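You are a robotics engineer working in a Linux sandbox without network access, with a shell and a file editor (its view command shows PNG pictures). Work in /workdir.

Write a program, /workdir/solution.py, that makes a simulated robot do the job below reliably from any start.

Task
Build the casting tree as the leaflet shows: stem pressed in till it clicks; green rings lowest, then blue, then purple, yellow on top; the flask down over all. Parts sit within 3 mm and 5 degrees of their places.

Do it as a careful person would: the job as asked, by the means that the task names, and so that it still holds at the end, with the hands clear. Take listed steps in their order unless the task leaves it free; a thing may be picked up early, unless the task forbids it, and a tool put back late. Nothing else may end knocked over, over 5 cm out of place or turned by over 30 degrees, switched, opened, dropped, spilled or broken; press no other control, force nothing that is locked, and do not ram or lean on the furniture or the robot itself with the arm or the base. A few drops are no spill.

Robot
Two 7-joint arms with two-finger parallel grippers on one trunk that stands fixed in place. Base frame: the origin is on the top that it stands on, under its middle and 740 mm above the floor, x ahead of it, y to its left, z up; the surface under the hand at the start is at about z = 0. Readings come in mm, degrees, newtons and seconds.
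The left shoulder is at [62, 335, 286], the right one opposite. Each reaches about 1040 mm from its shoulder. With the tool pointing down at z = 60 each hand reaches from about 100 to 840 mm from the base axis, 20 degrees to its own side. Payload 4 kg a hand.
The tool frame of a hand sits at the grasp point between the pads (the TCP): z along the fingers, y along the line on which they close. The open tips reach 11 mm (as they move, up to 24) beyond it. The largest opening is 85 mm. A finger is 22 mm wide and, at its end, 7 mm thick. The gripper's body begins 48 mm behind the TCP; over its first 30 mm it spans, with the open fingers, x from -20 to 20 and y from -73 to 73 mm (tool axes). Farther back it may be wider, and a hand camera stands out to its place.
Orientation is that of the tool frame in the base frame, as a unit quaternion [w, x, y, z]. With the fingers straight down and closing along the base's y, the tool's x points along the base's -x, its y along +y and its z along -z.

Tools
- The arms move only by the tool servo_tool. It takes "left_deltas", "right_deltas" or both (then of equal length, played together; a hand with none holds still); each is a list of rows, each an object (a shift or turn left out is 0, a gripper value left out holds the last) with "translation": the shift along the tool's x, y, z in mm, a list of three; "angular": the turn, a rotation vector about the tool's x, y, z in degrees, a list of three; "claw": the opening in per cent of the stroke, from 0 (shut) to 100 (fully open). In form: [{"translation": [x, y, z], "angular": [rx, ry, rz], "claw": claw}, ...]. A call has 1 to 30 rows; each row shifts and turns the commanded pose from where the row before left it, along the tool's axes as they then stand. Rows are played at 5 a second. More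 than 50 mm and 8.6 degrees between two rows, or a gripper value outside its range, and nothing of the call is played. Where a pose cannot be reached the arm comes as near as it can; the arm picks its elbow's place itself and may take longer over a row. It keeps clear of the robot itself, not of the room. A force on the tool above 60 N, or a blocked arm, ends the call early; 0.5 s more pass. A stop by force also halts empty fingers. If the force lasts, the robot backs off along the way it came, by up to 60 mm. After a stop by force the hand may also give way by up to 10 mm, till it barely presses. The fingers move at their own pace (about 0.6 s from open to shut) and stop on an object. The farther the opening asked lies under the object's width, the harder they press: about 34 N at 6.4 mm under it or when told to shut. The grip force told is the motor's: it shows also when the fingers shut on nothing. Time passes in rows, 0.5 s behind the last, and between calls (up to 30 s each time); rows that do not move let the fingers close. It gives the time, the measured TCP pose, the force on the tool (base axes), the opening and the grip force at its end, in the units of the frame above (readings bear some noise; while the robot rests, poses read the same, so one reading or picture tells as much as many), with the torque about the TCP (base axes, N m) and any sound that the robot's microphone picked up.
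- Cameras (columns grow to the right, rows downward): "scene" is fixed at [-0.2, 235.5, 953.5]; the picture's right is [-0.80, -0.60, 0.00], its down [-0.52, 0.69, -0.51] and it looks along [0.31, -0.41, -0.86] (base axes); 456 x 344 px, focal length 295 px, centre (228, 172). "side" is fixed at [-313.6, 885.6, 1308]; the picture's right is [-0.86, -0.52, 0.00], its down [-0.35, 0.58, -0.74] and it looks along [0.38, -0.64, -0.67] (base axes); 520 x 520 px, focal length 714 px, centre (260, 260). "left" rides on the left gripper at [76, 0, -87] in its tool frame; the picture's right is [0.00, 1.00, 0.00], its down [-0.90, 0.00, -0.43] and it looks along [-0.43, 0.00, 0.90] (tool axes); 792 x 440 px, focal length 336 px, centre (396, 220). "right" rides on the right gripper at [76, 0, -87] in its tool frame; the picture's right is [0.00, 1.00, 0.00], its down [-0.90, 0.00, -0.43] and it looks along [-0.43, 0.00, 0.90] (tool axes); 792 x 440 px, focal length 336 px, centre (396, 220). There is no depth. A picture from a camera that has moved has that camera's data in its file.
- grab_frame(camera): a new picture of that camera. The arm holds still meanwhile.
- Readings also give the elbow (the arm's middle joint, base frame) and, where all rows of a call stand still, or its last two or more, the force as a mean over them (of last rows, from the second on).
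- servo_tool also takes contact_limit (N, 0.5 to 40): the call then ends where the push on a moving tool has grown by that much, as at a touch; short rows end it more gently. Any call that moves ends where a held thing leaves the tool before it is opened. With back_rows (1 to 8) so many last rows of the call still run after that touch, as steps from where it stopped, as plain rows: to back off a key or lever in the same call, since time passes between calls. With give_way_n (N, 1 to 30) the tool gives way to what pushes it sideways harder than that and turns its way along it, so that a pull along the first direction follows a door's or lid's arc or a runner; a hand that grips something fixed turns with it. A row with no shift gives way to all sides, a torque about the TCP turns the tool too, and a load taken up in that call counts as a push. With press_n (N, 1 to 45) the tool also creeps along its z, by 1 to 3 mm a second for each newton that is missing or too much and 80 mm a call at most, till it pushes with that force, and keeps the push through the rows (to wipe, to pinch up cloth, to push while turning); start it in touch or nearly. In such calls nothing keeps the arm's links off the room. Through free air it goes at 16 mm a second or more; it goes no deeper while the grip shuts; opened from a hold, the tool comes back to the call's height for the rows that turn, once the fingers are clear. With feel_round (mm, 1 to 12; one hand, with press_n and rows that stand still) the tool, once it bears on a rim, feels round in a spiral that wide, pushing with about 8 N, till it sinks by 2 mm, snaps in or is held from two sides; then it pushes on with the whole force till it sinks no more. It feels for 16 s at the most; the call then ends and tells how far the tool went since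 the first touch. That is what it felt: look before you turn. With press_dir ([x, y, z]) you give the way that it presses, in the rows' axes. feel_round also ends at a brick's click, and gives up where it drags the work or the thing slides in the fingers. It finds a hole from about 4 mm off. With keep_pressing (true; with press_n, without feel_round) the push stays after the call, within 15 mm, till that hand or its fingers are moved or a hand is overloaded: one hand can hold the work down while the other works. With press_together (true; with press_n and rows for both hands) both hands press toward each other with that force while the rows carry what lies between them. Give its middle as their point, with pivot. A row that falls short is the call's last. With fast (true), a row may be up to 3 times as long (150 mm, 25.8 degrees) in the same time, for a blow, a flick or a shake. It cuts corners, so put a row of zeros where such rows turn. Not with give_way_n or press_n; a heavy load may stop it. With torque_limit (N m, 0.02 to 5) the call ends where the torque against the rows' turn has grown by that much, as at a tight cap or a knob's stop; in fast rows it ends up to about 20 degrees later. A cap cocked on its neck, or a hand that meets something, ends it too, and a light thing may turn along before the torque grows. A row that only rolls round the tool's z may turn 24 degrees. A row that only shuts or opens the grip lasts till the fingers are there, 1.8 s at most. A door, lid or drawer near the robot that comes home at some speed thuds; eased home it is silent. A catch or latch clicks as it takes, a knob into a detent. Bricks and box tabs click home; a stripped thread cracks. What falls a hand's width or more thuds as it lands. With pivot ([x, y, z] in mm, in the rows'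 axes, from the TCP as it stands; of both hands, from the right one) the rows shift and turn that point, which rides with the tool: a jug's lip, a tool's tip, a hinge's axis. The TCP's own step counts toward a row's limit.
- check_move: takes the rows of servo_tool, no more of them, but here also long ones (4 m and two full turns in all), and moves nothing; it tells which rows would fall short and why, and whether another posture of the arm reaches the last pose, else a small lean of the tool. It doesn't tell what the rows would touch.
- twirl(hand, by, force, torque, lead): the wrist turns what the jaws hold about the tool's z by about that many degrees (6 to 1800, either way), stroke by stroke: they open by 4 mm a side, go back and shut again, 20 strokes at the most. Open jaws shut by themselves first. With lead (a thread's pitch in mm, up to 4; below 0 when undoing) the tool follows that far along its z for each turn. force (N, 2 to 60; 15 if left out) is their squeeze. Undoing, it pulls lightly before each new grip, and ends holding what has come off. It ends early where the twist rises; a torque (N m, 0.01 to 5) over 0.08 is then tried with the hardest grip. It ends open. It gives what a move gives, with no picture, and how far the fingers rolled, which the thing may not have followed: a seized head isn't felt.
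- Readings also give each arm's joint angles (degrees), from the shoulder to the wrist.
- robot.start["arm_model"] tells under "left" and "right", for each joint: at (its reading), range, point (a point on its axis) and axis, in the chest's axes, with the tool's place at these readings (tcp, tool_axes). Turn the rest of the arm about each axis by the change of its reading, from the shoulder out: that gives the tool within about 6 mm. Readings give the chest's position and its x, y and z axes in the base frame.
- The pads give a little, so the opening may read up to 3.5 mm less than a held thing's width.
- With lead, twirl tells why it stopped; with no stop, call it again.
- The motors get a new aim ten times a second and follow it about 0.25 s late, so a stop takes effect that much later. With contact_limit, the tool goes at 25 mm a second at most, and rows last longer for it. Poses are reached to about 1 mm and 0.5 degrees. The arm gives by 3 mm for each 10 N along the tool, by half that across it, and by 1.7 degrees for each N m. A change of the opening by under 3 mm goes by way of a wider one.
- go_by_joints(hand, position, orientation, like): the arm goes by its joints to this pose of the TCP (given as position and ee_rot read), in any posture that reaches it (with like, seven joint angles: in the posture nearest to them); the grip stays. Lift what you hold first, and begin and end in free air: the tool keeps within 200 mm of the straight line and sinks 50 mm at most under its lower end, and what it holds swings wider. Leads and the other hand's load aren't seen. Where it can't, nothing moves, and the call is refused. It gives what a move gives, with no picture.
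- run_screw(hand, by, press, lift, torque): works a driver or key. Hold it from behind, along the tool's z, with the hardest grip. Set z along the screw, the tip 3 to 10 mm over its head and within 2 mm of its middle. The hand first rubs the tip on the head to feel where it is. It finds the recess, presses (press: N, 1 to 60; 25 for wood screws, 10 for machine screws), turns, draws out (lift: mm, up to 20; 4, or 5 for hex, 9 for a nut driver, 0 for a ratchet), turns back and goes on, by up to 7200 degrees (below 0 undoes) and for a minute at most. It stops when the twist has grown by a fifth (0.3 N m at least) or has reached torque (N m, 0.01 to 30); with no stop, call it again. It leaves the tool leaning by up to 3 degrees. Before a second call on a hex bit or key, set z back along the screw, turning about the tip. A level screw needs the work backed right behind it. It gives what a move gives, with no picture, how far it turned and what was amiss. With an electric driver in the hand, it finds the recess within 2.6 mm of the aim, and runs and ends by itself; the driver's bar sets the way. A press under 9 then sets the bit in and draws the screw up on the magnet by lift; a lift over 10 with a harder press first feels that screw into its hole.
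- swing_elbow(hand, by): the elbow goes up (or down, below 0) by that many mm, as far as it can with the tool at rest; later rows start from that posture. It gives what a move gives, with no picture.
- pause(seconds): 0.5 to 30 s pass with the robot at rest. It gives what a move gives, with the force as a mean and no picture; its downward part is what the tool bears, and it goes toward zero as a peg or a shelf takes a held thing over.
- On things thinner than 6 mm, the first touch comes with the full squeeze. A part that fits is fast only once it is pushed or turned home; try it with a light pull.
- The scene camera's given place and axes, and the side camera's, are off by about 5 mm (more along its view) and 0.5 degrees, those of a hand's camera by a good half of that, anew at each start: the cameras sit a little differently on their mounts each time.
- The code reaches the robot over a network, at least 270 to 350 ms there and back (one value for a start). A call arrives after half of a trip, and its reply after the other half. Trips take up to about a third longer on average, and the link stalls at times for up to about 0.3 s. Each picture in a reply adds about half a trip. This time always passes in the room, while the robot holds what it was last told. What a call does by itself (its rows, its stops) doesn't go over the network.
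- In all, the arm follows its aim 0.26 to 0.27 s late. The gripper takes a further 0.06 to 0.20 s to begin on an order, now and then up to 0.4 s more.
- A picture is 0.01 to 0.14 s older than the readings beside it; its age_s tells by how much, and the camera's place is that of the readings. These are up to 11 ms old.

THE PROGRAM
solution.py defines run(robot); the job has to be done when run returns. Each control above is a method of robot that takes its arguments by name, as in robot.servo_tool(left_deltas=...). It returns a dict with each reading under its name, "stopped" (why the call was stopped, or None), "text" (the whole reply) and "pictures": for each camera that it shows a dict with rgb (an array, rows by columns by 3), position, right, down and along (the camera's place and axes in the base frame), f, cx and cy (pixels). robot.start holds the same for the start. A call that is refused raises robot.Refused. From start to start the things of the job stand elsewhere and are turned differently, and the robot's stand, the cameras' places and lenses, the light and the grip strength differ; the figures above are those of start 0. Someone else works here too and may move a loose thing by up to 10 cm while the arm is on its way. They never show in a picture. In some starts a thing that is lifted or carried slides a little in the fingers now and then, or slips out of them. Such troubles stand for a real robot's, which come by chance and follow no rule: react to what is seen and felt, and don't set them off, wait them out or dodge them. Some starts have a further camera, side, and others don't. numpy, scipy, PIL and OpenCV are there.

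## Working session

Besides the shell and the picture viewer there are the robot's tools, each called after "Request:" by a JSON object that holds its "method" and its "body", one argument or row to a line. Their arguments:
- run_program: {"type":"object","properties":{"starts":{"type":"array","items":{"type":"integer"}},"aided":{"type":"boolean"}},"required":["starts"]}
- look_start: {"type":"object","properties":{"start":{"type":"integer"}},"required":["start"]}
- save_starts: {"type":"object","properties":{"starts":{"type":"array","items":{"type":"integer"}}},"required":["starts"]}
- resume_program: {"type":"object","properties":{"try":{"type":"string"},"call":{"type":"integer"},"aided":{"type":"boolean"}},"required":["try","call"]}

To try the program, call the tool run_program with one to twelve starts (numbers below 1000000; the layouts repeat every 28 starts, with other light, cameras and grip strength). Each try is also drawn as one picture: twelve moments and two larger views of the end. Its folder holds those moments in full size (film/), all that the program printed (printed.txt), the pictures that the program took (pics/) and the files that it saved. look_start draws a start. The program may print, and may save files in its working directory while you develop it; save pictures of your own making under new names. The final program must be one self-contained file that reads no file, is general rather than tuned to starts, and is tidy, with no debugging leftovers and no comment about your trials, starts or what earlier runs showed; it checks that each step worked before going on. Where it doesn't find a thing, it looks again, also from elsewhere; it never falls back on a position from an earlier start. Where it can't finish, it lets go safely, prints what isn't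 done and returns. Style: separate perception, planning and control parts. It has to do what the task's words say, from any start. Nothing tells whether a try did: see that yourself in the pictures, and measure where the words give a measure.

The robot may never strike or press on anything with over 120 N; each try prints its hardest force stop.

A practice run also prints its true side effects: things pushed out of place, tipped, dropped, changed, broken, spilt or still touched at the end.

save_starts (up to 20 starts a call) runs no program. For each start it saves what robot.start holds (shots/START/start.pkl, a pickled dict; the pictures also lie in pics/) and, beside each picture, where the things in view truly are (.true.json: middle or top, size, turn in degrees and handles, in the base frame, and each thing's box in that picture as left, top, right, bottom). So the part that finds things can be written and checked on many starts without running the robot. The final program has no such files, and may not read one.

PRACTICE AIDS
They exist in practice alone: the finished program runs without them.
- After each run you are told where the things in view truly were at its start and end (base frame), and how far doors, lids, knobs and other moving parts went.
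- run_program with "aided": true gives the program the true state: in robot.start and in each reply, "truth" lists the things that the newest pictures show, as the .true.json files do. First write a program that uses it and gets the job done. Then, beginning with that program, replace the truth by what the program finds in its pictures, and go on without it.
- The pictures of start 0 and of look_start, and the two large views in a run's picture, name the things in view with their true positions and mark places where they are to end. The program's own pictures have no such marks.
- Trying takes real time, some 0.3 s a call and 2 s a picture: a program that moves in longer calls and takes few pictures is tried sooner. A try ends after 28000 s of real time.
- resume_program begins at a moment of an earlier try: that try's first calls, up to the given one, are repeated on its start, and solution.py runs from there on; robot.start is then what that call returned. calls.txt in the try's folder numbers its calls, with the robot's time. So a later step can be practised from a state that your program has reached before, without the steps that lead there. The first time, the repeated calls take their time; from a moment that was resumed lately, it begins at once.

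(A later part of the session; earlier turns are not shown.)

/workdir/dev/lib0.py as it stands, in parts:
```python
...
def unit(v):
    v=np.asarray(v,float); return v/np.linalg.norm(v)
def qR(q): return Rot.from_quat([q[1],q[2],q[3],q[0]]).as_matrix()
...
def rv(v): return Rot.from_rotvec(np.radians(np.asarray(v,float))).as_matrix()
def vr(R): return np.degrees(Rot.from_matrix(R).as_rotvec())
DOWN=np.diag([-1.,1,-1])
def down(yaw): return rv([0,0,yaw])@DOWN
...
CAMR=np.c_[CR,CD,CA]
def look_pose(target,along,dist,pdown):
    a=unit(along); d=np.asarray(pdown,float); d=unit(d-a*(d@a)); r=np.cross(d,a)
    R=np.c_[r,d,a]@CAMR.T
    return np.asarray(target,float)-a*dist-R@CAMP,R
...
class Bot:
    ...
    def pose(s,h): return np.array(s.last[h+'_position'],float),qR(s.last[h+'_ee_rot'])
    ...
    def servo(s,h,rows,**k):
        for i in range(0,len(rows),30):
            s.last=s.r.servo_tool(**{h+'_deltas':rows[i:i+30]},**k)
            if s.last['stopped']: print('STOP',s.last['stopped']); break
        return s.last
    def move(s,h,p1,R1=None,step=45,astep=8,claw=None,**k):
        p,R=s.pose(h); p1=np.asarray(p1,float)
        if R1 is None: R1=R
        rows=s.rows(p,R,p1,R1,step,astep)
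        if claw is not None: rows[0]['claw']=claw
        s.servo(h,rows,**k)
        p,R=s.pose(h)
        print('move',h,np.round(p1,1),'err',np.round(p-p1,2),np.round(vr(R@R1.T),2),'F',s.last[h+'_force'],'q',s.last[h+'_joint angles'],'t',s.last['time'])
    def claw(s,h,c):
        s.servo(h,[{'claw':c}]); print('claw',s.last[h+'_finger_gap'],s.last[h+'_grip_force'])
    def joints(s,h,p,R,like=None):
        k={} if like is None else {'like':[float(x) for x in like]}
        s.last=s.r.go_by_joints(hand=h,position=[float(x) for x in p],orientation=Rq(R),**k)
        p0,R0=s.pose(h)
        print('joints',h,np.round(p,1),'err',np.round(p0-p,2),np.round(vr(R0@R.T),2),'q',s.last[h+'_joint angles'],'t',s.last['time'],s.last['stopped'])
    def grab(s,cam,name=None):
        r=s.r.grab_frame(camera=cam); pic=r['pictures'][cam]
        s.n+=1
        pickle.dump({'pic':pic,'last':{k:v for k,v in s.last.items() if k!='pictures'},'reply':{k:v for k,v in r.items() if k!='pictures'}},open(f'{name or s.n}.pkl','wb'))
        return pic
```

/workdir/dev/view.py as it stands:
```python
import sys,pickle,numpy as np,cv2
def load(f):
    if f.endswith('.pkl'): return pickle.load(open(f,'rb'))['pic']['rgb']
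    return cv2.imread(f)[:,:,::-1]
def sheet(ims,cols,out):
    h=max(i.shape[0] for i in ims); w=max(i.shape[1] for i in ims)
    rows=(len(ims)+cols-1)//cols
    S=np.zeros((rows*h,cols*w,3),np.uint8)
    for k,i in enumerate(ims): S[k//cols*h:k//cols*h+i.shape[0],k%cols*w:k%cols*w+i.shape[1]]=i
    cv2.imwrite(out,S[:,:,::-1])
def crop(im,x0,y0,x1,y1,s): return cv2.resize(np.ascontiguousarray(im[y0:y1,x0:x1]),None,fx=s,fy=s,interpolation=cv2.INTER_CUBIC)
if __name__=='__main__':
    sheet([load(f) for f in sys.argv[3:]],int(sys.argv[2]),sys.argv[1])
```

```bash
cd /workdir/dev; cat > ba.py <<'E'
import sys,glob,pickle,numpy as np,cv2,itertools
from scipy.optimize import least_squares
from lib0 import *
def loadv(f):
    d=pickle.load(open(f,'rb')); P=d['pic']
    R=np.c_[P['right'],P['down'],P['along']]; U,_,V=np.linalg.svd(R); 
    return dict(rgb=P['rgb'],R=U@V,p=np.array(P['position']),f=P['f'],last=d['last'])
def feats(v):
    g=cv2.cvtColor(v['rgb'],cv2.COLOR_RGB2GRAY); m=np.full(g.shape,255,np.uint8)
    cv2.fillPoly(m,[np.array([[235,280],[290,280],[290,440],[0,440],[0,400],[150,360]]),np.array([[557,280],[500,280],[500,440],[792,440],[792,400],[640,360]])],0); m[420:]=0
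    k,d=cv2.SIFT_create(contrastThreshold=0.015,enable_precise_upscale=True).detectAndCompute(g,m)
    v['k']=np.array([x.pt for x in k]); v['d']=d
def rays(v,uv,x):
    f=v['f']*(1+x[6]); n=(uv+0.5-[396,220])/f; r2=(n**2).sum(1,keepdims=True); n=n*(1+x[7]*r2+x[8]*r2*r2)
    R=v['R']@rv(x[3:6]); d=np.c_[n,np.ones(len(n))]@R.T
    return v['p']+v['R']@x[:3],d/np.linalg.norm(d,axis=1,keepdims=True)
def epi(a,b,ua,ub,x):
    oa,da=rays(a,ua,x); ob,db=rays(b,ub,x); n=np.cross(da,db); s=np.linalg.norm(n,axis=1)
    e=(n@(ob-oa))/s
    ta=np.einsum('ij,ij->i',np.cross(ob-oa,db),n)/s**2
    return e,oa+da*ta[:,None],s
if __name__=='__main__':
  for tag in 'rl':
    V=[loadv(f'{sys.argv[1]}/{tag}{i}.pkl') for i in range(11)]
    for v in V: feats(v)
    M=[]
    for i,j in itertools.combinations(range(len(V)),2):
        m=[a for a,b in cv2.BFMatcher().knnMatch(V[i]['d'],V[j]['d'],k=2) if a.distance<0.7*b.distance]
        ua=V[i]['k'][[a.queryIdx for a in m]]; ub=V[j]['k'][[a.trainIdx for a in m]]
        e,X,s=epi(V[i],V[j],ua,ub,np.zeros(9)); ok=(abs(e)<6)&(s>0.08)&(X[:,2]>-20)&(X[:,2]<280)
        if ok.sum()>5: M.append((i,j,ua[ok],ub[ok]))
    for free in ([0,1,2,3,4,5],[0,1,2,3,4,5,6],list(range(9))):
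        def res(y):
            x=np.zeros(9); x[free]=y
            return np.concatenate([epi(V[i],V[j],ua,ub,x)[0] for i,j,ua,ub in M])
        r=least_squares(res,np.zeros(len(free)),loss='cauchy',f_scale=0.4)
        print(tag,len(r.fun),np.round(r.x,4),'mad',np.median(abs(r.fun)),'before',np.median(abs(res(r.x*0))),np.round(np.sqrt(np.diag(np.linalg.inv(r.jac.T@r.jac)))*.4,3))
    x=r.x
    print([(i,j,round(float(np.median(epi(V[i],V[j],ua,ub,x)[0])),2)) for i,j,ua,ub in M])
    h={'r':'right','l':'left'}[tag]
    for v in V[:4]:
        R=qR(v['last'][h+'_ee_rot']); print(np.round(R.T@(v['p']-v['last'][h+'_position']),2),np.round(vr(CAMR.T@R.T@v['R']),2))
E
python3 ba.py ../runs/005_start0
```

```text
r 3542 [ 2.0578 -4.4564 -2.0107  0.325  -0.1781  0.3452] mad 0.30312839780976586 before 1.566699854303049 [0.093 0.148 0.22  0.023 0.014 0.023]
r 3542 [ 2.0434e+00 -4.3629e+00 -1.3722e+00  3.4070e-01 -1.7560e-01  3.4390e-01
 -2.0000e-03] mad 0.3008579320972712 before 1.566699854303049 [0.094 0.163 0.546 0.026 0.014 0.023 0.002]
r 3542 [ 2.0220e+00 -4.3562e+00 -1.0359e+00  3.4230e-01 -1.7210e-01  3.4230e-01
 -4.1000e-03 -4.9000e-03  4.9000e-03] mad 0.29715652439412077 before 1.566699854303049 [0.094 0.163 0.573 0.026 0.014 0.022 0.002 0.002 0.001]
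[(0, 1, 0.02), (0, 2, -0.12), (0, 3, -0.0), (0, 4, -0.48), (0, 5, -0.15), (0, 6, -0.08), (0, 7, -0.31), (0, 8, 0.06), (0, 9, -0.26), (0, 10, 0.24), (1, 2, -0.02), (1, 3, 0.05), (1, 4, -0.43), (1, 5, -0.04), (1, 6, 0.11), (1, 7, -0.15), (1, 8, 0.14), (1, 9, -0.16), (1, 10, 0.03), (2, 3, -0.05), (2, 4, -0.22), (2, 5, 0.64), (2, 6, 0.21), (2, 7, -0.29), (2, 8, -0.24), (2, 10, -0.5), (3, 4, -0.11), (3, 5, -0.11), (3, 6, 0.12), (3, 7, 0.14), (3, 8, -0.22), (3, 9, -0.29), (3, 10, -4.71), (4, 7, 0.01), (4, 8, -0.62), (4, 9, -1.03), (4, 10, -0.68), (5, 7, 0.15), (5, 8, -0.06), (5, 9, -0.55), (5, 10, -0.14), (6, 8, -0.15), (6, 9, -0.71), (6, 10, 0.06), (7, 8, -0.33), (7, 9, -0.8), (7, 10, -0.4), (8, 9, 0.08), (8, 10, 0.19), (9, 10, 0.25)]
[ 76.37   0.15 -87.04] [0.06 0.18 0.02]
[ 75.89   1.03 -86.83] [ 0.09 -0.06 -0.14]
[ 75.86   0.58 -86.83] [-0.06  0.01 -0.05]
[ 75.78  -0.09 -86.63] [-0.32  0.19 -0.18]
l 4170 [ 0.267  -0.6801 -0.9422 -0.1911 -0.1394  0.167 ] mad 0.4031725719334082 before 0.6293145303560493 [0.113 0.097 0.225 0.015 0.016 0.022]
l 4170 [ 0.2916 -0.4947  0.3699 -0.1582 -0.1431  0.1637 -0.0038] mad 0.39928464589745283 before 0.6293145303560493 [0.112 0.109 0.408 0.017 0.016 0.023 0.001]
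l 4170 [ 0.2685 -0.4597  0.2264 -0.1532 -0.14    0.1668 -0.0054 -0.0091  0.0059] mad 0.40123734638791475 before 0.6293145303560493 [0.108 0.109 0.44  0.017 0.015 0.022 0.001 0.002 0.001]
[(0, 1, -0.19), (0, 2, -0.32), (0, 3, -0.12), (0, 4, 0.33), (0, 5, -0.11), (0, 6, 0.06), (0, 7, 0.12), (0, 8, -0.44), (0, 9, -0.17), (0, 10, -0.16), (1, 2, -1.32), (1, 3, -0.19), (1, 4, -0.16), (1, 5, -0.43), (1, 6, 0.2), (1, 7, -0.13), (1, 8, -0.63), (1, 9, -0.04), (1, 10, -0.3), (2, 4, 0.43), (2, 5, 0.34), (2, 6, 0.97), (2, 7, 0.04), (2, 8, -1.08), (2, 9, -1.04), (2, 10, -0.21), (3, 4, -0.39), (3, 5, -0.32), (3, 6, -0.03), (3, 7, -0.21), (3, 8, -0.35), (3, 9, -0.02), (3, 10, -0.35), (4, 6, 0.3), (4, 7, 0.02), (4, 8, -0.25), (4, 9, -0.02), (4, 10, -0.05), (5, 6, 0.2), (5, 7, -0.19), (5, 8, -0.69), (5, 9, -1.04), (5, 10, -0.31), (6, 7, -0.26), (6, 8, -0.28), (6, 9, -0.07), (6, 10, 0.14), (7, 8, 0.03), (7, 9, 0.09), (7, 10, 0.26), (8, 9, -0.51), (8, 10, -0.2), (9, 10, -0.09)]
[ 77.06   1.93 -86.43] [-0.01 -0.1  -0.15]
[ 7.775e+01  7.000e-02 -8.645e+01] [ 0.1   0.02 -0.12]
[ 77.18  -0.97 -86.07] [ 0.02 -0.11  0.3 ]
[ 77.46  -0.6  -86.29] [-0.05  0.01  0.02]
```

```bash
cd /workdir/dev; cat > e3.py <<'E'
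def run(robot):
    b=Bot(robot); h='right'
    def show(t):
        L=b.last; print(t,L['time'],L[h+'_position'],L[h+'_ee_rot'],L[h+'_force'],L[h+'_moment'],L[h+'_finger_gap'],L[h+'_grip_force'],L['stopped'])
    def cam(n=None):
        P=b.grab(h,n); p,R=b.pose(h); Rc=np.c_[P['right'],P['down'],P['along']]
        print('   cam',P['position'],np.round(R.T@(P['position']-p),2),np.round(vr(CAMR.T@R.T@Rc),2),np.round(vr(Rc@CAMR.T@DOWN.T),3))
    b.move('left',[350,250,350],down(0))
    b.move(h,[400,-300,300],down(0))
    b.move(h,[353,-151,150],down(0)); show('a'); cam('s0')
    for k in range(3):
        b.last=robot.pause(seconds=0.5+k); show('pause'); cam(f's{k+1}')
    print(b.last['text'])
    for k,d in enumerate([0.3,0.3,0.3,0.3,0.3,-0.3,-0.3,-0.3,-0.3,-0.3,3,-3]):
        b.servo(h,[{'translation':[d,d,0]}]); show(f'step {d}'); cam(f't{k}')
    b.servo(h,[{},{},{}]); show('still')
    b.move(h,[353.5,-151,100],down(0),claw=50)
    b.move(h,[353.5,-151,52],down(0),contact_limit=5); show('down')
    b.claw(h,15); show('grip')
    for k in range(4):
        b.servo(h,[{'angular':[0,0,2]}]*3,torque_limit=0.6); show('turn')
    b.claw(h,50)
    b.move(h,[353.5,-151,100],down(0)); cam('after')
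E
cat lib0.py e3.py > ../solution.py
```

```text
(no output)
```

Request:
{"method": "run_program", "body": {
  "starts": [0]
}}

```text
start 0: the program ran to its end; ended at 52 s after 45 calls; force stops 0; side effects: none; picture: runs/006_start0/film.png
truly, at the start (base frame, mm): signet ring pattern middle [184.0, 71.0, 26.0], turned -97.0 degrees; signet ring pattern middle [174.0, 30.0, 26.0], turned -109.0 degrees; signet ring pattern middle [164.0, -11.0, 26.0], turned -101.0 degrees; signet ring pattern middle [154.0, -52.0, 26.0], turned -113.0 degrees; plain band pattern middle [229.0, 60.0, 25.0], turned -97.0 degrees; plain band pattern middle [219.0, 19.0, 25.0], turned -109.0 degrees; plain band pattern middle [209.0, -22.0, 25.0], turned -101.0 degrees; plain band pattern middle [199.0, -63.0, 25.0], turned -113.0 degrees; claw ring pattern middle [285.0, -270.0, 26.0], turned -80.0 degrees; claw ring pattern middle [287.0, -312.0, 26.0], turned -92.0 degrees; crest ring pattern middle [161.0, -209.0, 4.0], turned -85.0 degrees; casting flask middle [492.0, -448.0, 76.0], turned 159.0 degrees; wax stem middle [412.0, -265.0, 58.0], turned -146.0 degrees; green case middle [359.0, -655.0, 13.0], turned -87.0 degrees; casting tree leaflet middle [593.0, -40.0, 133.0], turned -98.0 degrees; blue case middle [279.0, -650.0, 13.0], turned -94.0 degrees
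truly, at the end (base frame, mm): signet ring pattern middle [184.0, 71.0, 26.0], turned -97.0 degrees; signet ring pattern middle [174.0, 30.0, 26.0], turned -109.0 degrees; signet ring pattern middle [164.0, -11.0, 26.0], turned -101.0 degrees; signet ring pattern middle [154.0, -52.0, 26.0], turned -113.0 degrees; plain band pattern middle [229.0, 60.0, 25.0], turned -97.0 degrees; plain band pattern middle [219.0, 19.0, 25.0], turned -109.0 degrees; plain band pattern middle [209.0, -22.0, 25.0], turned -101.0 degrees; plain band pattern middle [199.0, -63.0, 25.0], turned -113.0 degrees; claw ring pattern middle [285.0, -270.0, 26.0], turned -80.0 degrees; claw ring pattern middle [287.0, -312.0, 26.0], turned -92.0 degrees; crest ring pattern middle [161.0, -209.0, 4.0], turned -85.0 degrees; casting flask middle [492.0, -448.0, 76.0], turned 159.0 degrees; wax stem middle [412.0, -265.0, 58.0], turned -146.0 degrees; stem rest middle [419.0, 0.0, 9.0], turned -90.0 degrees; drilled block middle [311.0, -332.0, 8.0], turned -87.0 degrees; drilled block middle [191.0, 4.0, 8.0], turned -104.0 degrees
truly, parts that move: mailer left lid wing turns from 90 (shut) to 0 (open) degrees: 0 at the start, 0 to 0 on the way, 0 at the end
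, 0.3] [-0.02, 0.01, 0.01] 85.3 0.1 None
move right [ 353.5 -151.   100. ] err [ 0.2  0.2 -0.5] [-0.11  0.    0.  ] F [0.9, -0.7, 0.2] q [79.5, 41.3, 72.2, 124.1, -50.9, 53.9, -156.6] t 39.4
STOP stopped in row 2 (right hand): the force on the tool changed by as much as was asked; the commanded pose now lies on the row's line, as far along as the tool got
move right [ 353.5 -151.    52. ] err [ 0.  -0.2  4.1] [-0.11  0.    0.  ] F [-0.2, -0.2, 1.1] q [74.8, 45.6, 65.2, 126.4, -59.2, 48.9, -150.3] t 42.4
down 42.4 [353.5, -151.2, 56.1] [0.0, 0.0, 1.0, -0.001] [-0.2, -0.2, 1.1] [0.02, 0.02, -0.02] 43.3 0.1 stopped in row 2 (right hand): the force on the tool changed by as much as was asked; the commanded pose now lies on the row's line, as far along as the tool got
claw 38.2 33.9
grip 43.9 [353.5, -150.1, 57.7] [0.0, 0.0, 1.0, -0.001] [-0.3, 2.7, 3.9] [-0.05, 0.11, -0.17] 38.2 33.9 None
STOP stopped in row 2 (right hand): the torque grew by the amount asked; the commanded pose is now the measured one
turn 45.2 [353.6, -150.2, 57.9] [-0.001, 0.003, 1.0, 0.0] [0.8, -0.3, 0.0] [0.38, -0.2, 0.21] 38.2 33.8 stopped in row 2 (right hand): the torque grew by the amount asked; the commanded pose is now the measured one
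STOP stopped in row 3 (right hand): the torque grew by the amount asked; the commanded pose is now the measured one
turn 46.5 [353.5, -150.3, 58.1] [0.0, 0.007, 1.0, 0.0] [0.3, -0.9, -0.2] [0.22, -0.1, -0.22] 38.2 33.8 stopped in row 3 (right hand): the torque grew by the amount asked; the commanded pose is now the measured one
STOP stopped in row 3 (right hand): the torque grew by the amount asked; the commanded pose is now the measured one
turn 47.8 [352.9, -150.5, 59.4] [0.0, 0.007, 1.0, 0.004] [-2.2, -0.7, 2.4] [0.24, 0.03, -0.16] 37.2 33.3 stopped in row 3 (right hand): the torque grew by the amount asked; the commanded pose is now the measured one
STOP stopped in row 3 (right hand): the torque grew by the amount asked; the commanded pose is now the measured one
turn 49.1 [352.6, -150.1, 60.1] [-0.001, 0.011, 1.0, 0.002] [-0.3, 0.1, 3.3] [-0.03, -0.03, -0.18] 37.1 33.3 stopped in row 3 (right hand): the torque grew by the amount asked; the commanded pose is now the measured one
claw 42.3 0.0
move right [ 353.5 -151.   100. ] err [-0.1  0.9  0. ] [ 0.57 -0.34  0.23] F [-0.4, 1.1, -0.7] q [79.1, 40.2, 71.4, 124.7, -50.9, 52.8, -156.3] t 51.7
   cam [ 276.9 -151.3  186.2] [ 7.598e+01 -3.000e-02 -8.666e+01] [ 0.15 -0.11 -0.03] [ 0.458 -0.196  0.212]
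```

```bash
cd /workdir; cat runs/006*/printed.txt | grep -v '^left_\|^chest'; python3 dev/view.py v/a.png 2 runs/006_start0/s0.pkl runs/006_start0/after.pkl
```

```text
move left [350. 250. 350.] err [0.1 1.6 0.3] [-0.11 -0.11  0.  ] F [-0.2, 0.2, -0.2] q [-3.5, -1.0, -17.8, 99.5, -0.4, 81.4, 165.7] t 2.2
move right [ 400. -300.  300.] err [-0.3 -0.3  0.5] [0. 0. 0.] F [-0.7, 0.4, -0.8] q [58.7, 7.7, 61.7, 103.4, -7.0, 73.1, -175.2] t 5.5
move right [ 353. -151.  150.] err [ 0.8  0.3 -0.7] [-0.34  0.    0.  ] F [-0.1, 0.9, -0.6] q [84.6, 35.9, 78.4, 120.3, -41.5, 59.2, -164.3] t 7.4
a 7.4 [353.8, -150.7, 149.3] [0.0, 0.0, 1.0, -0.003] [-0.1, 0.9, -0.6] [-0.01, -0.03, 0.0] 85.3 0.1 None
   cam [ 277.3 -150.5  236.7] [ 76.5   -0.32 -87.4 ] [0.01 0.33 0.04] [-0.03   0.008  0.102]
pause 9.3 [353.8, -150.9, 149.8] [0.0, 0.0, 1.0, 0.0] [0.3, 0.2, 0.7] [0.01, 0.0, 0.0] 85.3 0.0 None
   cam [ 277.3 -150.5  236.7] [ 76.5   0.4 -86.9] [ 0.03  0.05 -0.08] [0.011 0.026 0.099]
pause 12.2 [353.9, -150.9, 149.8] [0.0, 0.0, 1.0, 0.0] [0.2, -0.8, -0.1] [0.02, -0.01, -0.02] 85.3 0.1 None
   cam [ 277.3 -150.5  236.7] [ 76.6   0.4 -86.9] [ 0.02  0.05 -0.08] [0.011 0.02  0.099]
pause 16.1 [353.9, -150.9, 149.8] [0.0, 0.0, 1.0, 0.0] [-0.3, 0.8, -0.2] [-0.01, -0.01, -0.01] 85.3 0.1 None
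   cam [ 277.3 -150.5  236.7] [ 76.6   0.4 -86.9] [ 0.03  0.05 -0.08] [0.013 0.026 0.099]
time: 16.1
right_position: [353.9, -150.9, 149.8]
right_ee_rot: [0.0, 0.0, 1.0, 0.0]
right_force: [-0.3, 0.8, -0.2]
right_mean force: [0.02, 0.04, -0.05]
right_moment: [-0.01, -0.01, -0.01]
right_finger_gap: 85.3
right_grip_force: 0.1
right_joint angles: [84.3, 35.6, 78.4, 120.4, -41.6, 59.2, -164.0]
right_elbow: [96.4, -81.8, 625.6]
step 0.3 17.7 [353.8, -150.9, 149.8] [0.0, 0.0, 1.0, 0.0] [0.1, 0.1, -0.4] [-0.02, -0.03, -0.03] 85.3 0.1 None
   cam [ 277.3 -150.5  236.7] [ 76.5   0.4 -86.9] [ 0.03  0.05 -0.08] [0.011 0.026 0.099]
step 0.3 19.3 [353.3, -150.0, 150.0] [0.0, 0.0, 1.0, 0.0] [0.2, 0.7, 0.1] [0.0, 0.01, 0.0] 85.3 0.0 None
   cam [ 276.8 -149.7  236.6] [ 76.5   0.3 -86.6] [ 0.01  0.04 -0.05] [0.013 0.013 0.063]
step 0.3 20.9 [353.4, -150.1, 150.0] [0.0, 0.0, 1.0, 0.0] [0.1, -0.1, -0.2] [-0.03, -0.02, -0.02] 85.3 0.1 None
   cam [ 276.8 -149.7  236.6] [ 76.6   0.4 -86.6] [ 0.01  0.05 -0.05] [0.018 0.013 0.068]
step 0.3 22.5 [352.6, -149.3, 150.0] [0.0, 0.0, 1.0, 0.0] [0.3, 0.3, -0.5] [0.0, 0.04, 0.0] 85.3 0.1 None
   cam [ 275.9 -149.1  236.5] [ 76.7   0.2 -86.5] [-0.    0.05 -0.06] [ 0.025 -0.     0.075]
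step 0.3 24.1 [352.7, -149.4, 150.0] [0.0, 0.0, 1.0, 0.0] [-0.5, -0.1, -0.3] [-0.01, 0.02, 0.02] 85.3 0.1 None
   cam [ 275.9 -149.1  236.6] [ 76.8   0.3 -86.6] [-0.    0.07 -0.06] [ 0.036 -0.     0.081]
step -0.3 25.8 [352.6, -149.4, 150.0] [0.0, 0.0, 1.0, 0.0] [0.8, 0.5, 0.0] [-0.03, 0.03, 0.02] 85.3 0.0 None
   cam [ 275.9 -149.1  236.6] [ 76.7   0.3 -86.6] [-0.    0.06 -0.06] [ 0.03 -0.    0.08]
step -0.3 27.4 [352.6, -149.4, 150.0] [0.0, 0.0, 1.0, 0.0] [0.0, 0.0, -0.4] [0.02, -0.03, 0.0] 85.3 0.0 None
   cam [ 275.9 -149.1  236.6] [ 76.7   0.3 -86.6] [-0.    0.06 -0.06] [ 0.03  -0.     0.077]
step -0.3 29.0 [353.5, -150.4, 149.9] [0.0, 0.0, 1.0, 0.0] [0.0, -1.0, -0.8] [0.0, -0.01, -0.03] 85.3 0.1 None
   cam [ 276.7 -149.6  236.4] [ 76.8   0.8 -86.5] [ 0.01  0.06 -0.07] [0.023 0.008 0.089]
step -0.3 30.6 [353.5, -150.3, 149.9] [0.0, 0.0, 1.0, 0.0] [-0.2, 0.1, 0.0] [0.01, -0.02, 0.0] 85.3 0.0 None
   cam [ 276.7 -149.6  236.4] [ 76.8   0.7 -86.5] [ 0.01  0.05 -0.07] [0.017 0.008 0.088]
step -0.3 32.2 [353.5, -150.3, 149.9] [0.0, 0.0, 1.0, 0.0] [0.1, 0.5, -0.1] [0.01, 0.0, 0.01] 85.3 0.1 None
   cam [ 276.7 -149.6  236.4] [ 76.8   0.7 -86.5] [ 0.01  0.05 -0.07] [0.017 0.008 0.085]
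step 3 33.9 [350.6, -148.4, 149.9] [0.0, 0.0, 1.0, 0.0] [0.2, -0.1, 0.0] [0.01, -0.01, -0.03] 85.3 0.0 None
   cam [ 273.8 -147.7  236.7] [ 76.8   0.7 -86.8] [ 0.03  0.03 -0.09] [-0.009  0.026  0.092]
step -3 35.5 [353.1, -150.9, 149.8] [0.0, 0.0, 1.0, 0.0] [-0.4, 0.1, 0.0] [-0.01, 0.0, 0.03] 85.3 0.1 None
   cam [ 276.6 -150.5  236.9] [ 76.5   0.4 -87.1] [ 0.02  0.05 -0.04] [0.029 0.018 0.061]
still 37.5 [353.1, -150.9, 149.9] [0.0, 0.0, 1.0, 0.0] [0.0, 0.2, 0.3] [-0.02, 0.01, 0.01] 85.3 0.1 None
move right [ 353.5 -151.   100. ] err [ 0.2  0.2 -0.5] [-0.11  0.    0.  ] F [0.9, -0.7, 0.2] q [79.5, 41.3, 72.2, 124.1, -50.9, 53.9, -156.6] t 39.4
STOP stopped in row 2 (right hand): the force on the tool changed by as much as was asked; the commanded pose now lies on the row's line, as far along as the tool got
move right [ 353.5 -151.    52. ] err [ 0.  -0.2  4.1] [-0.11  0.    0.  ] F [-0.2, -0.2, 1.1] q [74.8, 45.6, 65.2, 126.4, -59.2, 48.9, -150.3] t 42.4
down 42.4 [353.5, -151.2, 56.1] [0.0, 0.0, 1.0, -0.001] [-0.2, -0.2, 1.1] [0.02, 0.02, -0.02] 43.3 0.1 stopped in row 2 (right hand): the force on the tool changed by as much as was asked; the commanded pose now lies on the row's line, as far along as the tool got
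claw 38.2 33.9
grip 43.9 [353.5, -150.1, 57.7] [0.0, 0.0, 1.0, -0.001] [-0.3, 2.7, 3.9] [-0.05, 0.11, -0.17] 38.2 33.9 None
STOP stopped in row 2 (right hand): the torque grew by the amount asked; the commanded pose is now the measured one
turn 45.2 [353.6, -150.2, 57.9] [-0.001, 0.003, 1.0, 0.0] [0.8, -0.3, 0.0] [0.38, -0.2, 0.21] 38.2 33.8 stopped in row 2 (right hand): the torque grew by the amount asked; the commanded pose is now the measured one
STOP stopped in row 3 (right hand): the torque grew by the amount asked; the commanded pose is now the measured one
turn 46.5 [353.5, -150.3, 58.1] [0.0, 0.007, 1.0, 0.0] [0.3, -0.9, -0.2] [0.22, -0.1, -0.22] 38.2 33.8 stopped in row 3 (right hand): the torque grew by the amount asked; the commanded pose is now the measured one
STOP stopped in row 3 (right hand): the torque grew by the amount asked; the commanded pose is now the measured one
turn 47.8 [352.9, -150.5, 59.4] [0.0, 0.007, 1.0, 0.004] [-2.2, -0.7, 2.4] [0.24, 0.03, -0.16] 37.2 33.3 stopped in row 3 (right hand): the torque grew by the amount asked; the commanded pose is now the measured one
STOP stopped in row 3 (right hand): the torque grew by the amount asked; the commanded pose is now the measured one
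turn 49.1 [352.6, -150.1, 60.1] [-0.001, 0.011, 1.0, 0.002] [-0.3, 0.1, 3.3] [-0.03, -0.03, -0.18] 37.1 33.3 stopped in row 3 (right hand): the torque grew by the amount asked; the commanded pose is now the measured one
claw 42.3 0.0
move right [ 353.5 -151.   100. ] err [-0.1  0.9  0. ] [ 0.57 -0.34  0.23] F [-0.4, 1.1, -0.7] q [79.1, 40.2, 71.4, 124.7, -50.9, 52.8, -156.3] t 51.7
   cam [ 276.9 -151.3  186.2] [ 7.598e+01 -3.000e-02 -8.666e+01] [ 0.15 -0.11 -0.03] [ 0.458 -0.196  0.212]
```

View /workdir/v/a.png

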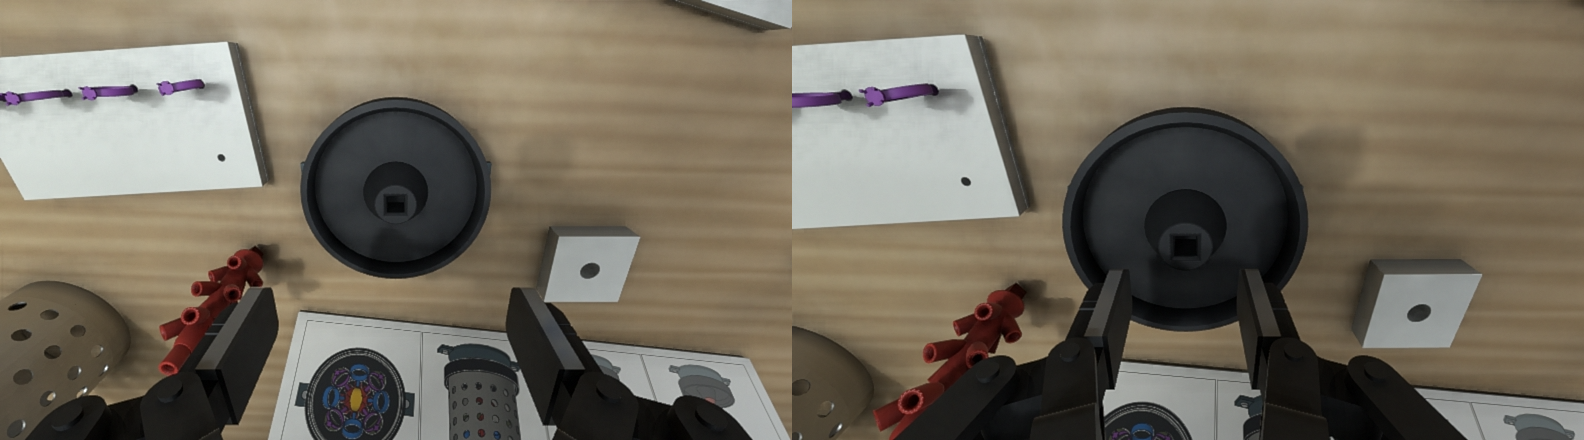

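```bash
cd /workdir/dev; cat > chk.py <<'E'
from ba import *
D='../runs/006_start0/'
ref=loadv(D+'s3.pkl'); g=lambda v:cv2.cvtColor(v['rgb'],cv2.COLOR_RGB2GRAY)
m=np.zeros((440,792),np.uint8); m[30:220,0:270]=255; m[220:305,530:650]=255; m[90:280,290:500]=255
pts=cv2.goodFeaturesToTrack(g(ref),80,0.02,6,mask=m)
o,d=rays(ref,pts[:,0],np.zeros(9)); z=np.where(abs(pts[:,0,0]-396)<110,45,18); X=o+d*((z-o[2])/d[:,2])[:,None]
def proj(v,X):
    c=(X-v['p'])@v['R']; return c[:,:2]/c[:,2:]*v['f']+[395.5,219.5]
for n in ['s0','s1','s2']+[f't{k}' for k in range(12)]:
    v=loadv(D+n+'.pkl'); q,st,_=cv2.calcOpticalFlowPyrLK(g(ref),g(v),pts,None,winSize=(21,21))
    print(n,np.round(np.median(q[:,0]-pts[:,0],0),2),np.round(np.median(proj(v,X)-pts[:,0],0),2),np.round(np.median(q[:,0]-proj(v,X),0)*0.62,2))
E
python3 chk.py
```

```text
s0 [ 0.38 -0.22] [ 0.34 -0.15] [ 0.01 -0.04]
s1 [ 0.03 -0.  ] [ 0.02 -0.  ] [0. 0.]
s2 [0.01 0.  ] [ 0.02 -0.04] [-0.    0.02]
t0 [0.01 0.02] [ 0.02 -0.  ] [-0.01  0.01]
t1 [-1.07  1.15] [-1.05  0.95] [0.   0.14]
t2 [-1.07  1.11] [-1.11  0.93] [0.02 0.11]
t3 [-2.15  2.24] [-1.93  2.4 ] [-0.12 -0.07]
t4 [-2.2   2.21] [-1.93  2.36] [-0.19 -0.01]
t5 [-2.23  2.22] [-1.88  2.37] [-0.18 -0.06]
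t6 [-2.21  2.19] [-1.87  2.38] [-0.22 -0.09]
t7 [-1.22  1.07] [-1.59  1.01] [0.2  0.04]
t8 [-1.19  1.17] [-1.53  1.02] [0.19 0.09]
t9 [-1.23  1.14] [-1.52  1.03] [0.18 0.08]
t10 [-2.99  6.19] [-2.75  5.99] [-0.14  0.05]
t11 [0.29 1.44] [0.44 1.32] [-0.05  0.1 ]
```

```bash
cd /workdir/dev; cat > lib1.py <<'E'
class Kin:
    def __init__(s,m,chest):
        s.at=np.array(m['at']); s.rng=np.array(m['range']); s.pt=np.array(m['point'])+chest
        s.ax=np.array([unit(a) for a in m['axis']]); s.tcp=np.array(m['tcp'])+chest
        U,_,V=np.linalg.svd(np.array(m['tool_axes']).T); s.R0=U@V
        s.K=np.array([np.cross(np.eye(3),a) for a in s.ax]); s.K2=s.K@s.K
    def fk(s,q):
        q=np.atleast_2d(q); n=len(q); a=np.radians(q-s.at); R=np.tile(np.eye(3),(n,1,1)); t=np.zeros((n,3)); P=np.zeros((n,7,3)); A=np.zeros((n,7,3))
        for j in range(7):
            P[:,j]=R@s.pt[j]+t; A[:,j]=R@s.ax[j]
            R=R@(np.eye(3)+np.sin(a[:,j])[:,None,None]*s.K[j]+(1-np.cos(a[:,j]))[:,None,None]*s.K2[j]); t=P[:,j]-R@s.pt[j]
        return R@s.tcp+t,R@s.R0,P,A
    def ik(s,p,R,q,it=40,shape=True):
        q=np.array(np.atleast_2d(q),float)
        for k in range(it):
            pp,RR,P,A=s.fk(q)
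            e=np.c_[(p-pp)/300,Rot.from_matrix(R@RR.transpose(0,2,1)).as_rotvec()]
            J=np.concatenate([np.cross(A,pp[:,None]-P)/300,A],2).transpose(0,2,1)
            Ji=J.transpose(0,2,1)@np.linalg.inv(J@J.transpose(0,2,1)+1e-3*np.eye(6))
            dq=(Ji@e[...,None])[...,0]
            if shape and k<it-5:
                g=np.cross(A,P[:,3:4]-P)[...,2]/400; g[:,3:]=0
                g+=np.clip(s.rng[:,0]+25-q,0,None)/20-np.clip(q-s.rng[:,1]+25,0,None)/20
                dq+=0.3*(g-(Ji@(J@g[...,None]))[...,0])
            dq*=np.minimum(1,0.5/np.abs(dq).max(1,keepdims=True).clip(1e-9))
            q+=np.degrees(dq); q[:,::2]=(q[:,::2]+180)%360-180
        pp,RR,P,A=s.fk(q)
        ok=(np.linalg.norm(p-pp,axis=1)<1)&(np.linalg.norm(RR-R,axis=(1,2))<0.02)
        m=np.minimum(q-s.rng[:,0],s.rng[:,1]-q).min(1)
        return q,np.where(ok,m,-99),P[:,3,2]
class Bot2(Bot):
    def __init__(s,robot):
        Bot.__init__(s,robot); st=robot.start
        s.kin={h:Kin(st['arm_model'][h],np.array(st['chest position'])) for h in('left','right')}
        s.cmd={h:Bot.pose(s,h) for h in s.kin}
    def servo(s,h,rows,**k):
        Bot.servo(s,h,rows,**k)
        p,R=s.cmd[h]
        for r in rows: p=p+R@np.array(r.get('translation',[0,0,0.])); R=R@rv(r.get('angular',[0,0,0]))
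        s.cmd[h]=s.pose(h) if s.last['stopped'] else (p,R)
        return s.last
    def move(s,h,p1,R1=None,step=45,astep=8,claw=None,still=2,**k):
        p,R=s.cmd[h]; p1=np.asarray(p1,float)
        if R1 is None: R1=R
        rows=s.rows(p,R,p1,R1,step,astep)+[{} for _ in range(still)]
        if claw is not None: rows[0]['claw']=claw
        s.servo(h,rows,**k)
        p,R=s.pose(h)
        print('move',h,np.round(p1,1),'err',np.round(p-p1,2),np.round(vr(R@R1.T),2),'F',s.last[h+'_force'],'q',s.last[h+'_joint angles'],'t',s.last['time'])
    def posture(s,h,p,R):
        k=s.kin[h]; sg=1 if h=='left' else -1
        d=np.asarray(p)-k.pt[1]; az=np.degrees(np.arctan2(d[1],d[0]))
        q,m,ez=k.ik(np.asarray(p,float),R,[[-sg*az,30,0,90,0,60,j] for j in(-90,90)])
        i=np.argmax(np.minimum(m,15)+ez/100); return q[i],m[i]
    def goto(s,h,p,R,zsafe=260):
        q,m=s.posture(h,p,R)
        if m<3: print('unreachable',p,m,q); return False
        up=np.array([p[0],p[1],max(zsafe,p[2])])
        qu,mu,_=s.kin[h].ik(up,R,q)
        if mu[0]<3: print('unreachable up',up,mu); return False
        p0,R0=s.cmd[h]
        if p0[2]<zsafe-1: s.move(h,[p0[0],p0[1],zsafe],still=0)
        try: s.joints(h,up,R,qu[0])
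        except s.r.Refused as e: print('REFUSED',e); return False
        print('   like',np.round(qu[0],1))
        s.cmd[h]=(up,R); s.move(h,p,R); return True
E
cat > e4.py <<'E'
def run(robot):
    b=Bot2(robot); np.set_printoptions(suppress=True)
    b.move('left',[300,380,350],down(0))
    def views(h,T,lst,tag,zs=260):
        for i,(yaw,tilt,d,flip) in enumerate(lst):
            Rz=rv([0,0,yaw]); al=Rz@np.array([np.sin(np.radians(tilt)),0,-np.cos(np.radians(tilt))])
            p,R=look_pose(np.array(T),al,d,Rz@[1,0,0])
            if b.goto(h,p,R,zs): b.grab(h,f'{tag}{i}')
    lst=[(0,25,400,0),(45,25,400,0),(90,25,400,0),(135,5,400,0),(180,15,400,0),(0,0,400,0),(-135,5,400,0),(-90,25,400,0),(0,45,440,0),(90,40,420,0),(-45,25,400,0)]
    views('right',[380,-130,30],lst,'r',300)
    b.goto('right',[300,-450,350],down(90))
    views('left',[380,-60,30],[(-y,t,d,f) for y,t,d,f in lst],'l',300)
    S=[t for t in robot.start['truth'] if t['name']=='wax stem'][0]['centre']
    views('left',S,[(-90,65,150,0),(-60,60,150,0),(-30,55,150,0),(0,50,150,0),(-90,40,160,0),(-45,20,190,0),(-100,75,150,0)],'sl',220)
    b.goto('left',[300,380,350],down(-90))
    views('right',S,[(0,50,150,0),(30,50,150,0),(60,45,160,0),(90,30,170,0),(45,0,200,0)],'sr',220)
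E
cat lib0.py lib1.py e4.py > ../solution.py
```

```text
(no output)
```

Request:
{"method": "run_program", "body": {
  "starts": [0],
  "aided": true
}}

```text
start 0: the program ran to its end; ended at 323 s after 110 calls; force stops 0; side effects: none; picture: runs/007_start0/film.png
truly, at the start (base frame, mm): signet ring pattern middle [184.0, 71.0, 26.0], turned -97.0 degrees; signet ring pattern middle [174.0, 30.0, 26.0], turned -109.0 degrees; signet ring pattern middle [164.0, -11.0, 26.0], turned -101.0 degrees; signet ring pattern middle [154.0, -52.0, 26.0], turned -113.0 degrees; plain band pattern middle [229.0, 60.0, 25.0], turned -97.0 degrees; plain band pattern middle [219.0, 19.0, 25.0], turned -109.0 degrees; plain band pattern middle [209.0, -22.0, 25.0], turned -101.0 degrees; plain band pattern middle [199.0, -63.0, 25.0], turned -113.0 degrees; claw ring pattern middle [285.0, -270.0, 26.0], turned -80.0 degrees; claw ring pattern middle [287.0, -312.0, 26.0], turned -92.0 degrees; crest ring pattern middle [161.0, -209.0, 4.0], turned -85.0 degrees; casting flask middle [492.0, -448.0, 76.0], turned 159.0 degrees; wax stem middle [412.0, -265.0, 58.0], turned -146.0 degrees; green case middle [359.0, -655.0, 13.0], turned -87.0 degrees; casting tree leaflet middle [593.0, -40.0, 133.0], turned -98.0 degrees; blue case middle [279.0, -650.0, 13.0], turned -94.0 degrees
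truly, at the end (base frame, mm): signet ring pattern middle [184.0, 71.0, 26.0], turned -97.0 degrees; signet ring pattern middle [174.0, 30.0, 26.0], turned -109.0 degrees; signet ring pattern middle [164.0, -11.0, 26.0], turned -101.0 degrees; signet ring pattern middle [154.0, -52.0, 26.0], turned -113.0 degrees; plain band pattern middle [229.0, 60.0, 25.0], turned -97.0 degrees; plain band pattern middle [219.0, 19.0, 25.0], turned -109.0 degrees; plain band pattern middle [209.0, -22.0, 25.0], turned -101.0 degrees; plain band pattern middle [199.0, -63.0, 25.0], turned -113.0 degrees; claw ring pattern middle [285.0, -270.0, 26.0], turned -80.0 degrees; claw ring pattern middle [287.0, -312.0, 26.0], turned -92.0 degrees; claw ring pattern middle [290.0, -354.0, 26.0], turned -84.0 degrees; claw ring pattern middle [292.0, -396.0, 26.0], turned -96.0 degrees; crest ring pattern middle [161.0, -209.0, 4.0], turned -85.0 degrees; casting flask middle [492.0, -448.0, 76.0], turned 159.0 degrees; wax stem middle [412.0, -265.0, 58.0], turned -146.0 degrees; drilled block middle [311.0, -332.0, 8.0], turned -87.0 degrees
truly, parts that move: mailer left lid wing turns from 90 (shut) to 0 (open) degrees: 0 at the start, 0 to 0 on the way, 0 at the end
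17.1 -236.1  220. ] err [-0.3   0.07  0.1 ] [ 0.04 -0.17 -0.03] q [40.3, 39.5, 0.6, 87.5, -66.8, 46.3, -73.5] t 292.2 None
   like [ 40.8  39.6   1.6  87.4 -67.3  46.9 -73.3]
move left [ 417.1 -236.1   98.3] err [-1.3  -0.93  0.32] [ 0.04 -0.17 -0.03] F [-0.2, 0.0, 0.5] q [37.2, 51.5, -4.8, 91.3, -79.5, 38.6, -52.7] t 294.1
move left [ 417.1 -236.1  260. ] err [-0.1  -0.73  0.9 ] [ 0.04 -0.17 -0.03] F [0.2, 0.5, -0.2] q [41.3, 36.5, 2.0, 84.6, -62.6, 49.3, -80.5] t 296.6
joints left [300 380 350] err [-0.4  0.5 -0.1] [ 0.    0.   -0.16] q [-12.7, -9.1, -0.4, 106.8, -0.1, 82.3, -77.6] t 300.8 None
   like [-14.8  -9.   -2.2 106.7  -0.4  82.4 -77.3]
move left [300. 380. 350.] err [-0.1  0.2 -0.2] [ 0.    0.   -0.16] F [-0.6, 0.7, -0.7] q [-12.6, -9.1, -0.4, 106.7, -0.1, 82.3, -77.7] t 302.3
unreachable [ 402.3975905  -265.          106.92063136] 0.37836406790364663 [  17.75765372   17.38217876    1.39981891  144.62163593  -48.43589411
   -8.52493555 -147.04900856]
unreachable [ 403.68406943 -269.80120475  106.92063136] 2.9095102626235985 [ -32.35130686   23.38810048  -39.29319731  142.09048974  -49.69788703
   -4.17651519 -101.46436896]
joints right [ 405.8 -275.7  220. ] err [-0.21  0.12  0.1 ] [0.06 0.06 0.17] q [-43.1, 9.7, -40.6, 120.2, -16.0, 44.7, -105.8] t 305.6 None
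   like [ -45.9   10.2  -43.9  120.2  -14.9   44.4 -107.1]
move right [ 405.8 -275.7  114.6] err [-0.01 -0.98  0.26] [0.06 0.06 0.17] F [0.3, 0.2, -0.6] q [-34.4, 24.4, -34.7, 130.1, -10.9, 20.9, -106.8] t 307.5
move right [ 405.8 -275.7  220. ] err [ 0.09  0.02 -0.9 ] [-0.12 -0.04  0.04] F [-0.3, -0.1, -0.2] q [-42.9, 9.7, -40.4, 120.3, -15.9, 44.4, -106.0] t 309.6
joints right [ 412.  -267.3  220. ] err [ 0.4  -0.11 -0.2 ] [-0.05  0.    0.  ] q [8.3, 12.2, 2.8, 110.3, -6.1, 57.3, -92.2] t 313.0 None
   like [  8.   12.1   2.4 110.3  -6.   57.3 -92.3]
move right [ 412.  -267.3  124.6] err [ 0.1  -0.41  0.02] [-0.05  0.    0.  ] F [0.5, 0.2, 0.6] q [7.6, 21.6, 2.3, 119.2, -8.6, 39.1, -88.9] t 314.9
move right [ 412.  -267.3  220. ] err [ 0.1  -0.21  0.1 ] [ 0.04 -0.08 -0.08] F [0.1, -0.9, 0.0] q [9.0, 12.0, 3.6, 110.5, -6.3, 57.1, -92.1] t 317.0
joints right [ 434.1 -242.9  220. ] err [-0.53  0.27 -0.6 ] [-0.07 -0.08 -0.04] q [31.7, 32.2, 17.0, 85.9, 3.4, 85.4, -151.4] t 321.0 None
   like [  30.7   32.1   15.5   85.7    3.9   85.5 -151.9]
move right [ 434.1 -242.9  146.8] err [-0.03 -0.63 -0.9 ] [ 0.01 -0.05 -0.17] F [0.6, -0.3, 0.6] q [31.4, 37.8, 16.8, 91.4, 1.9, 74.5, -151.9] t 322.7
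```

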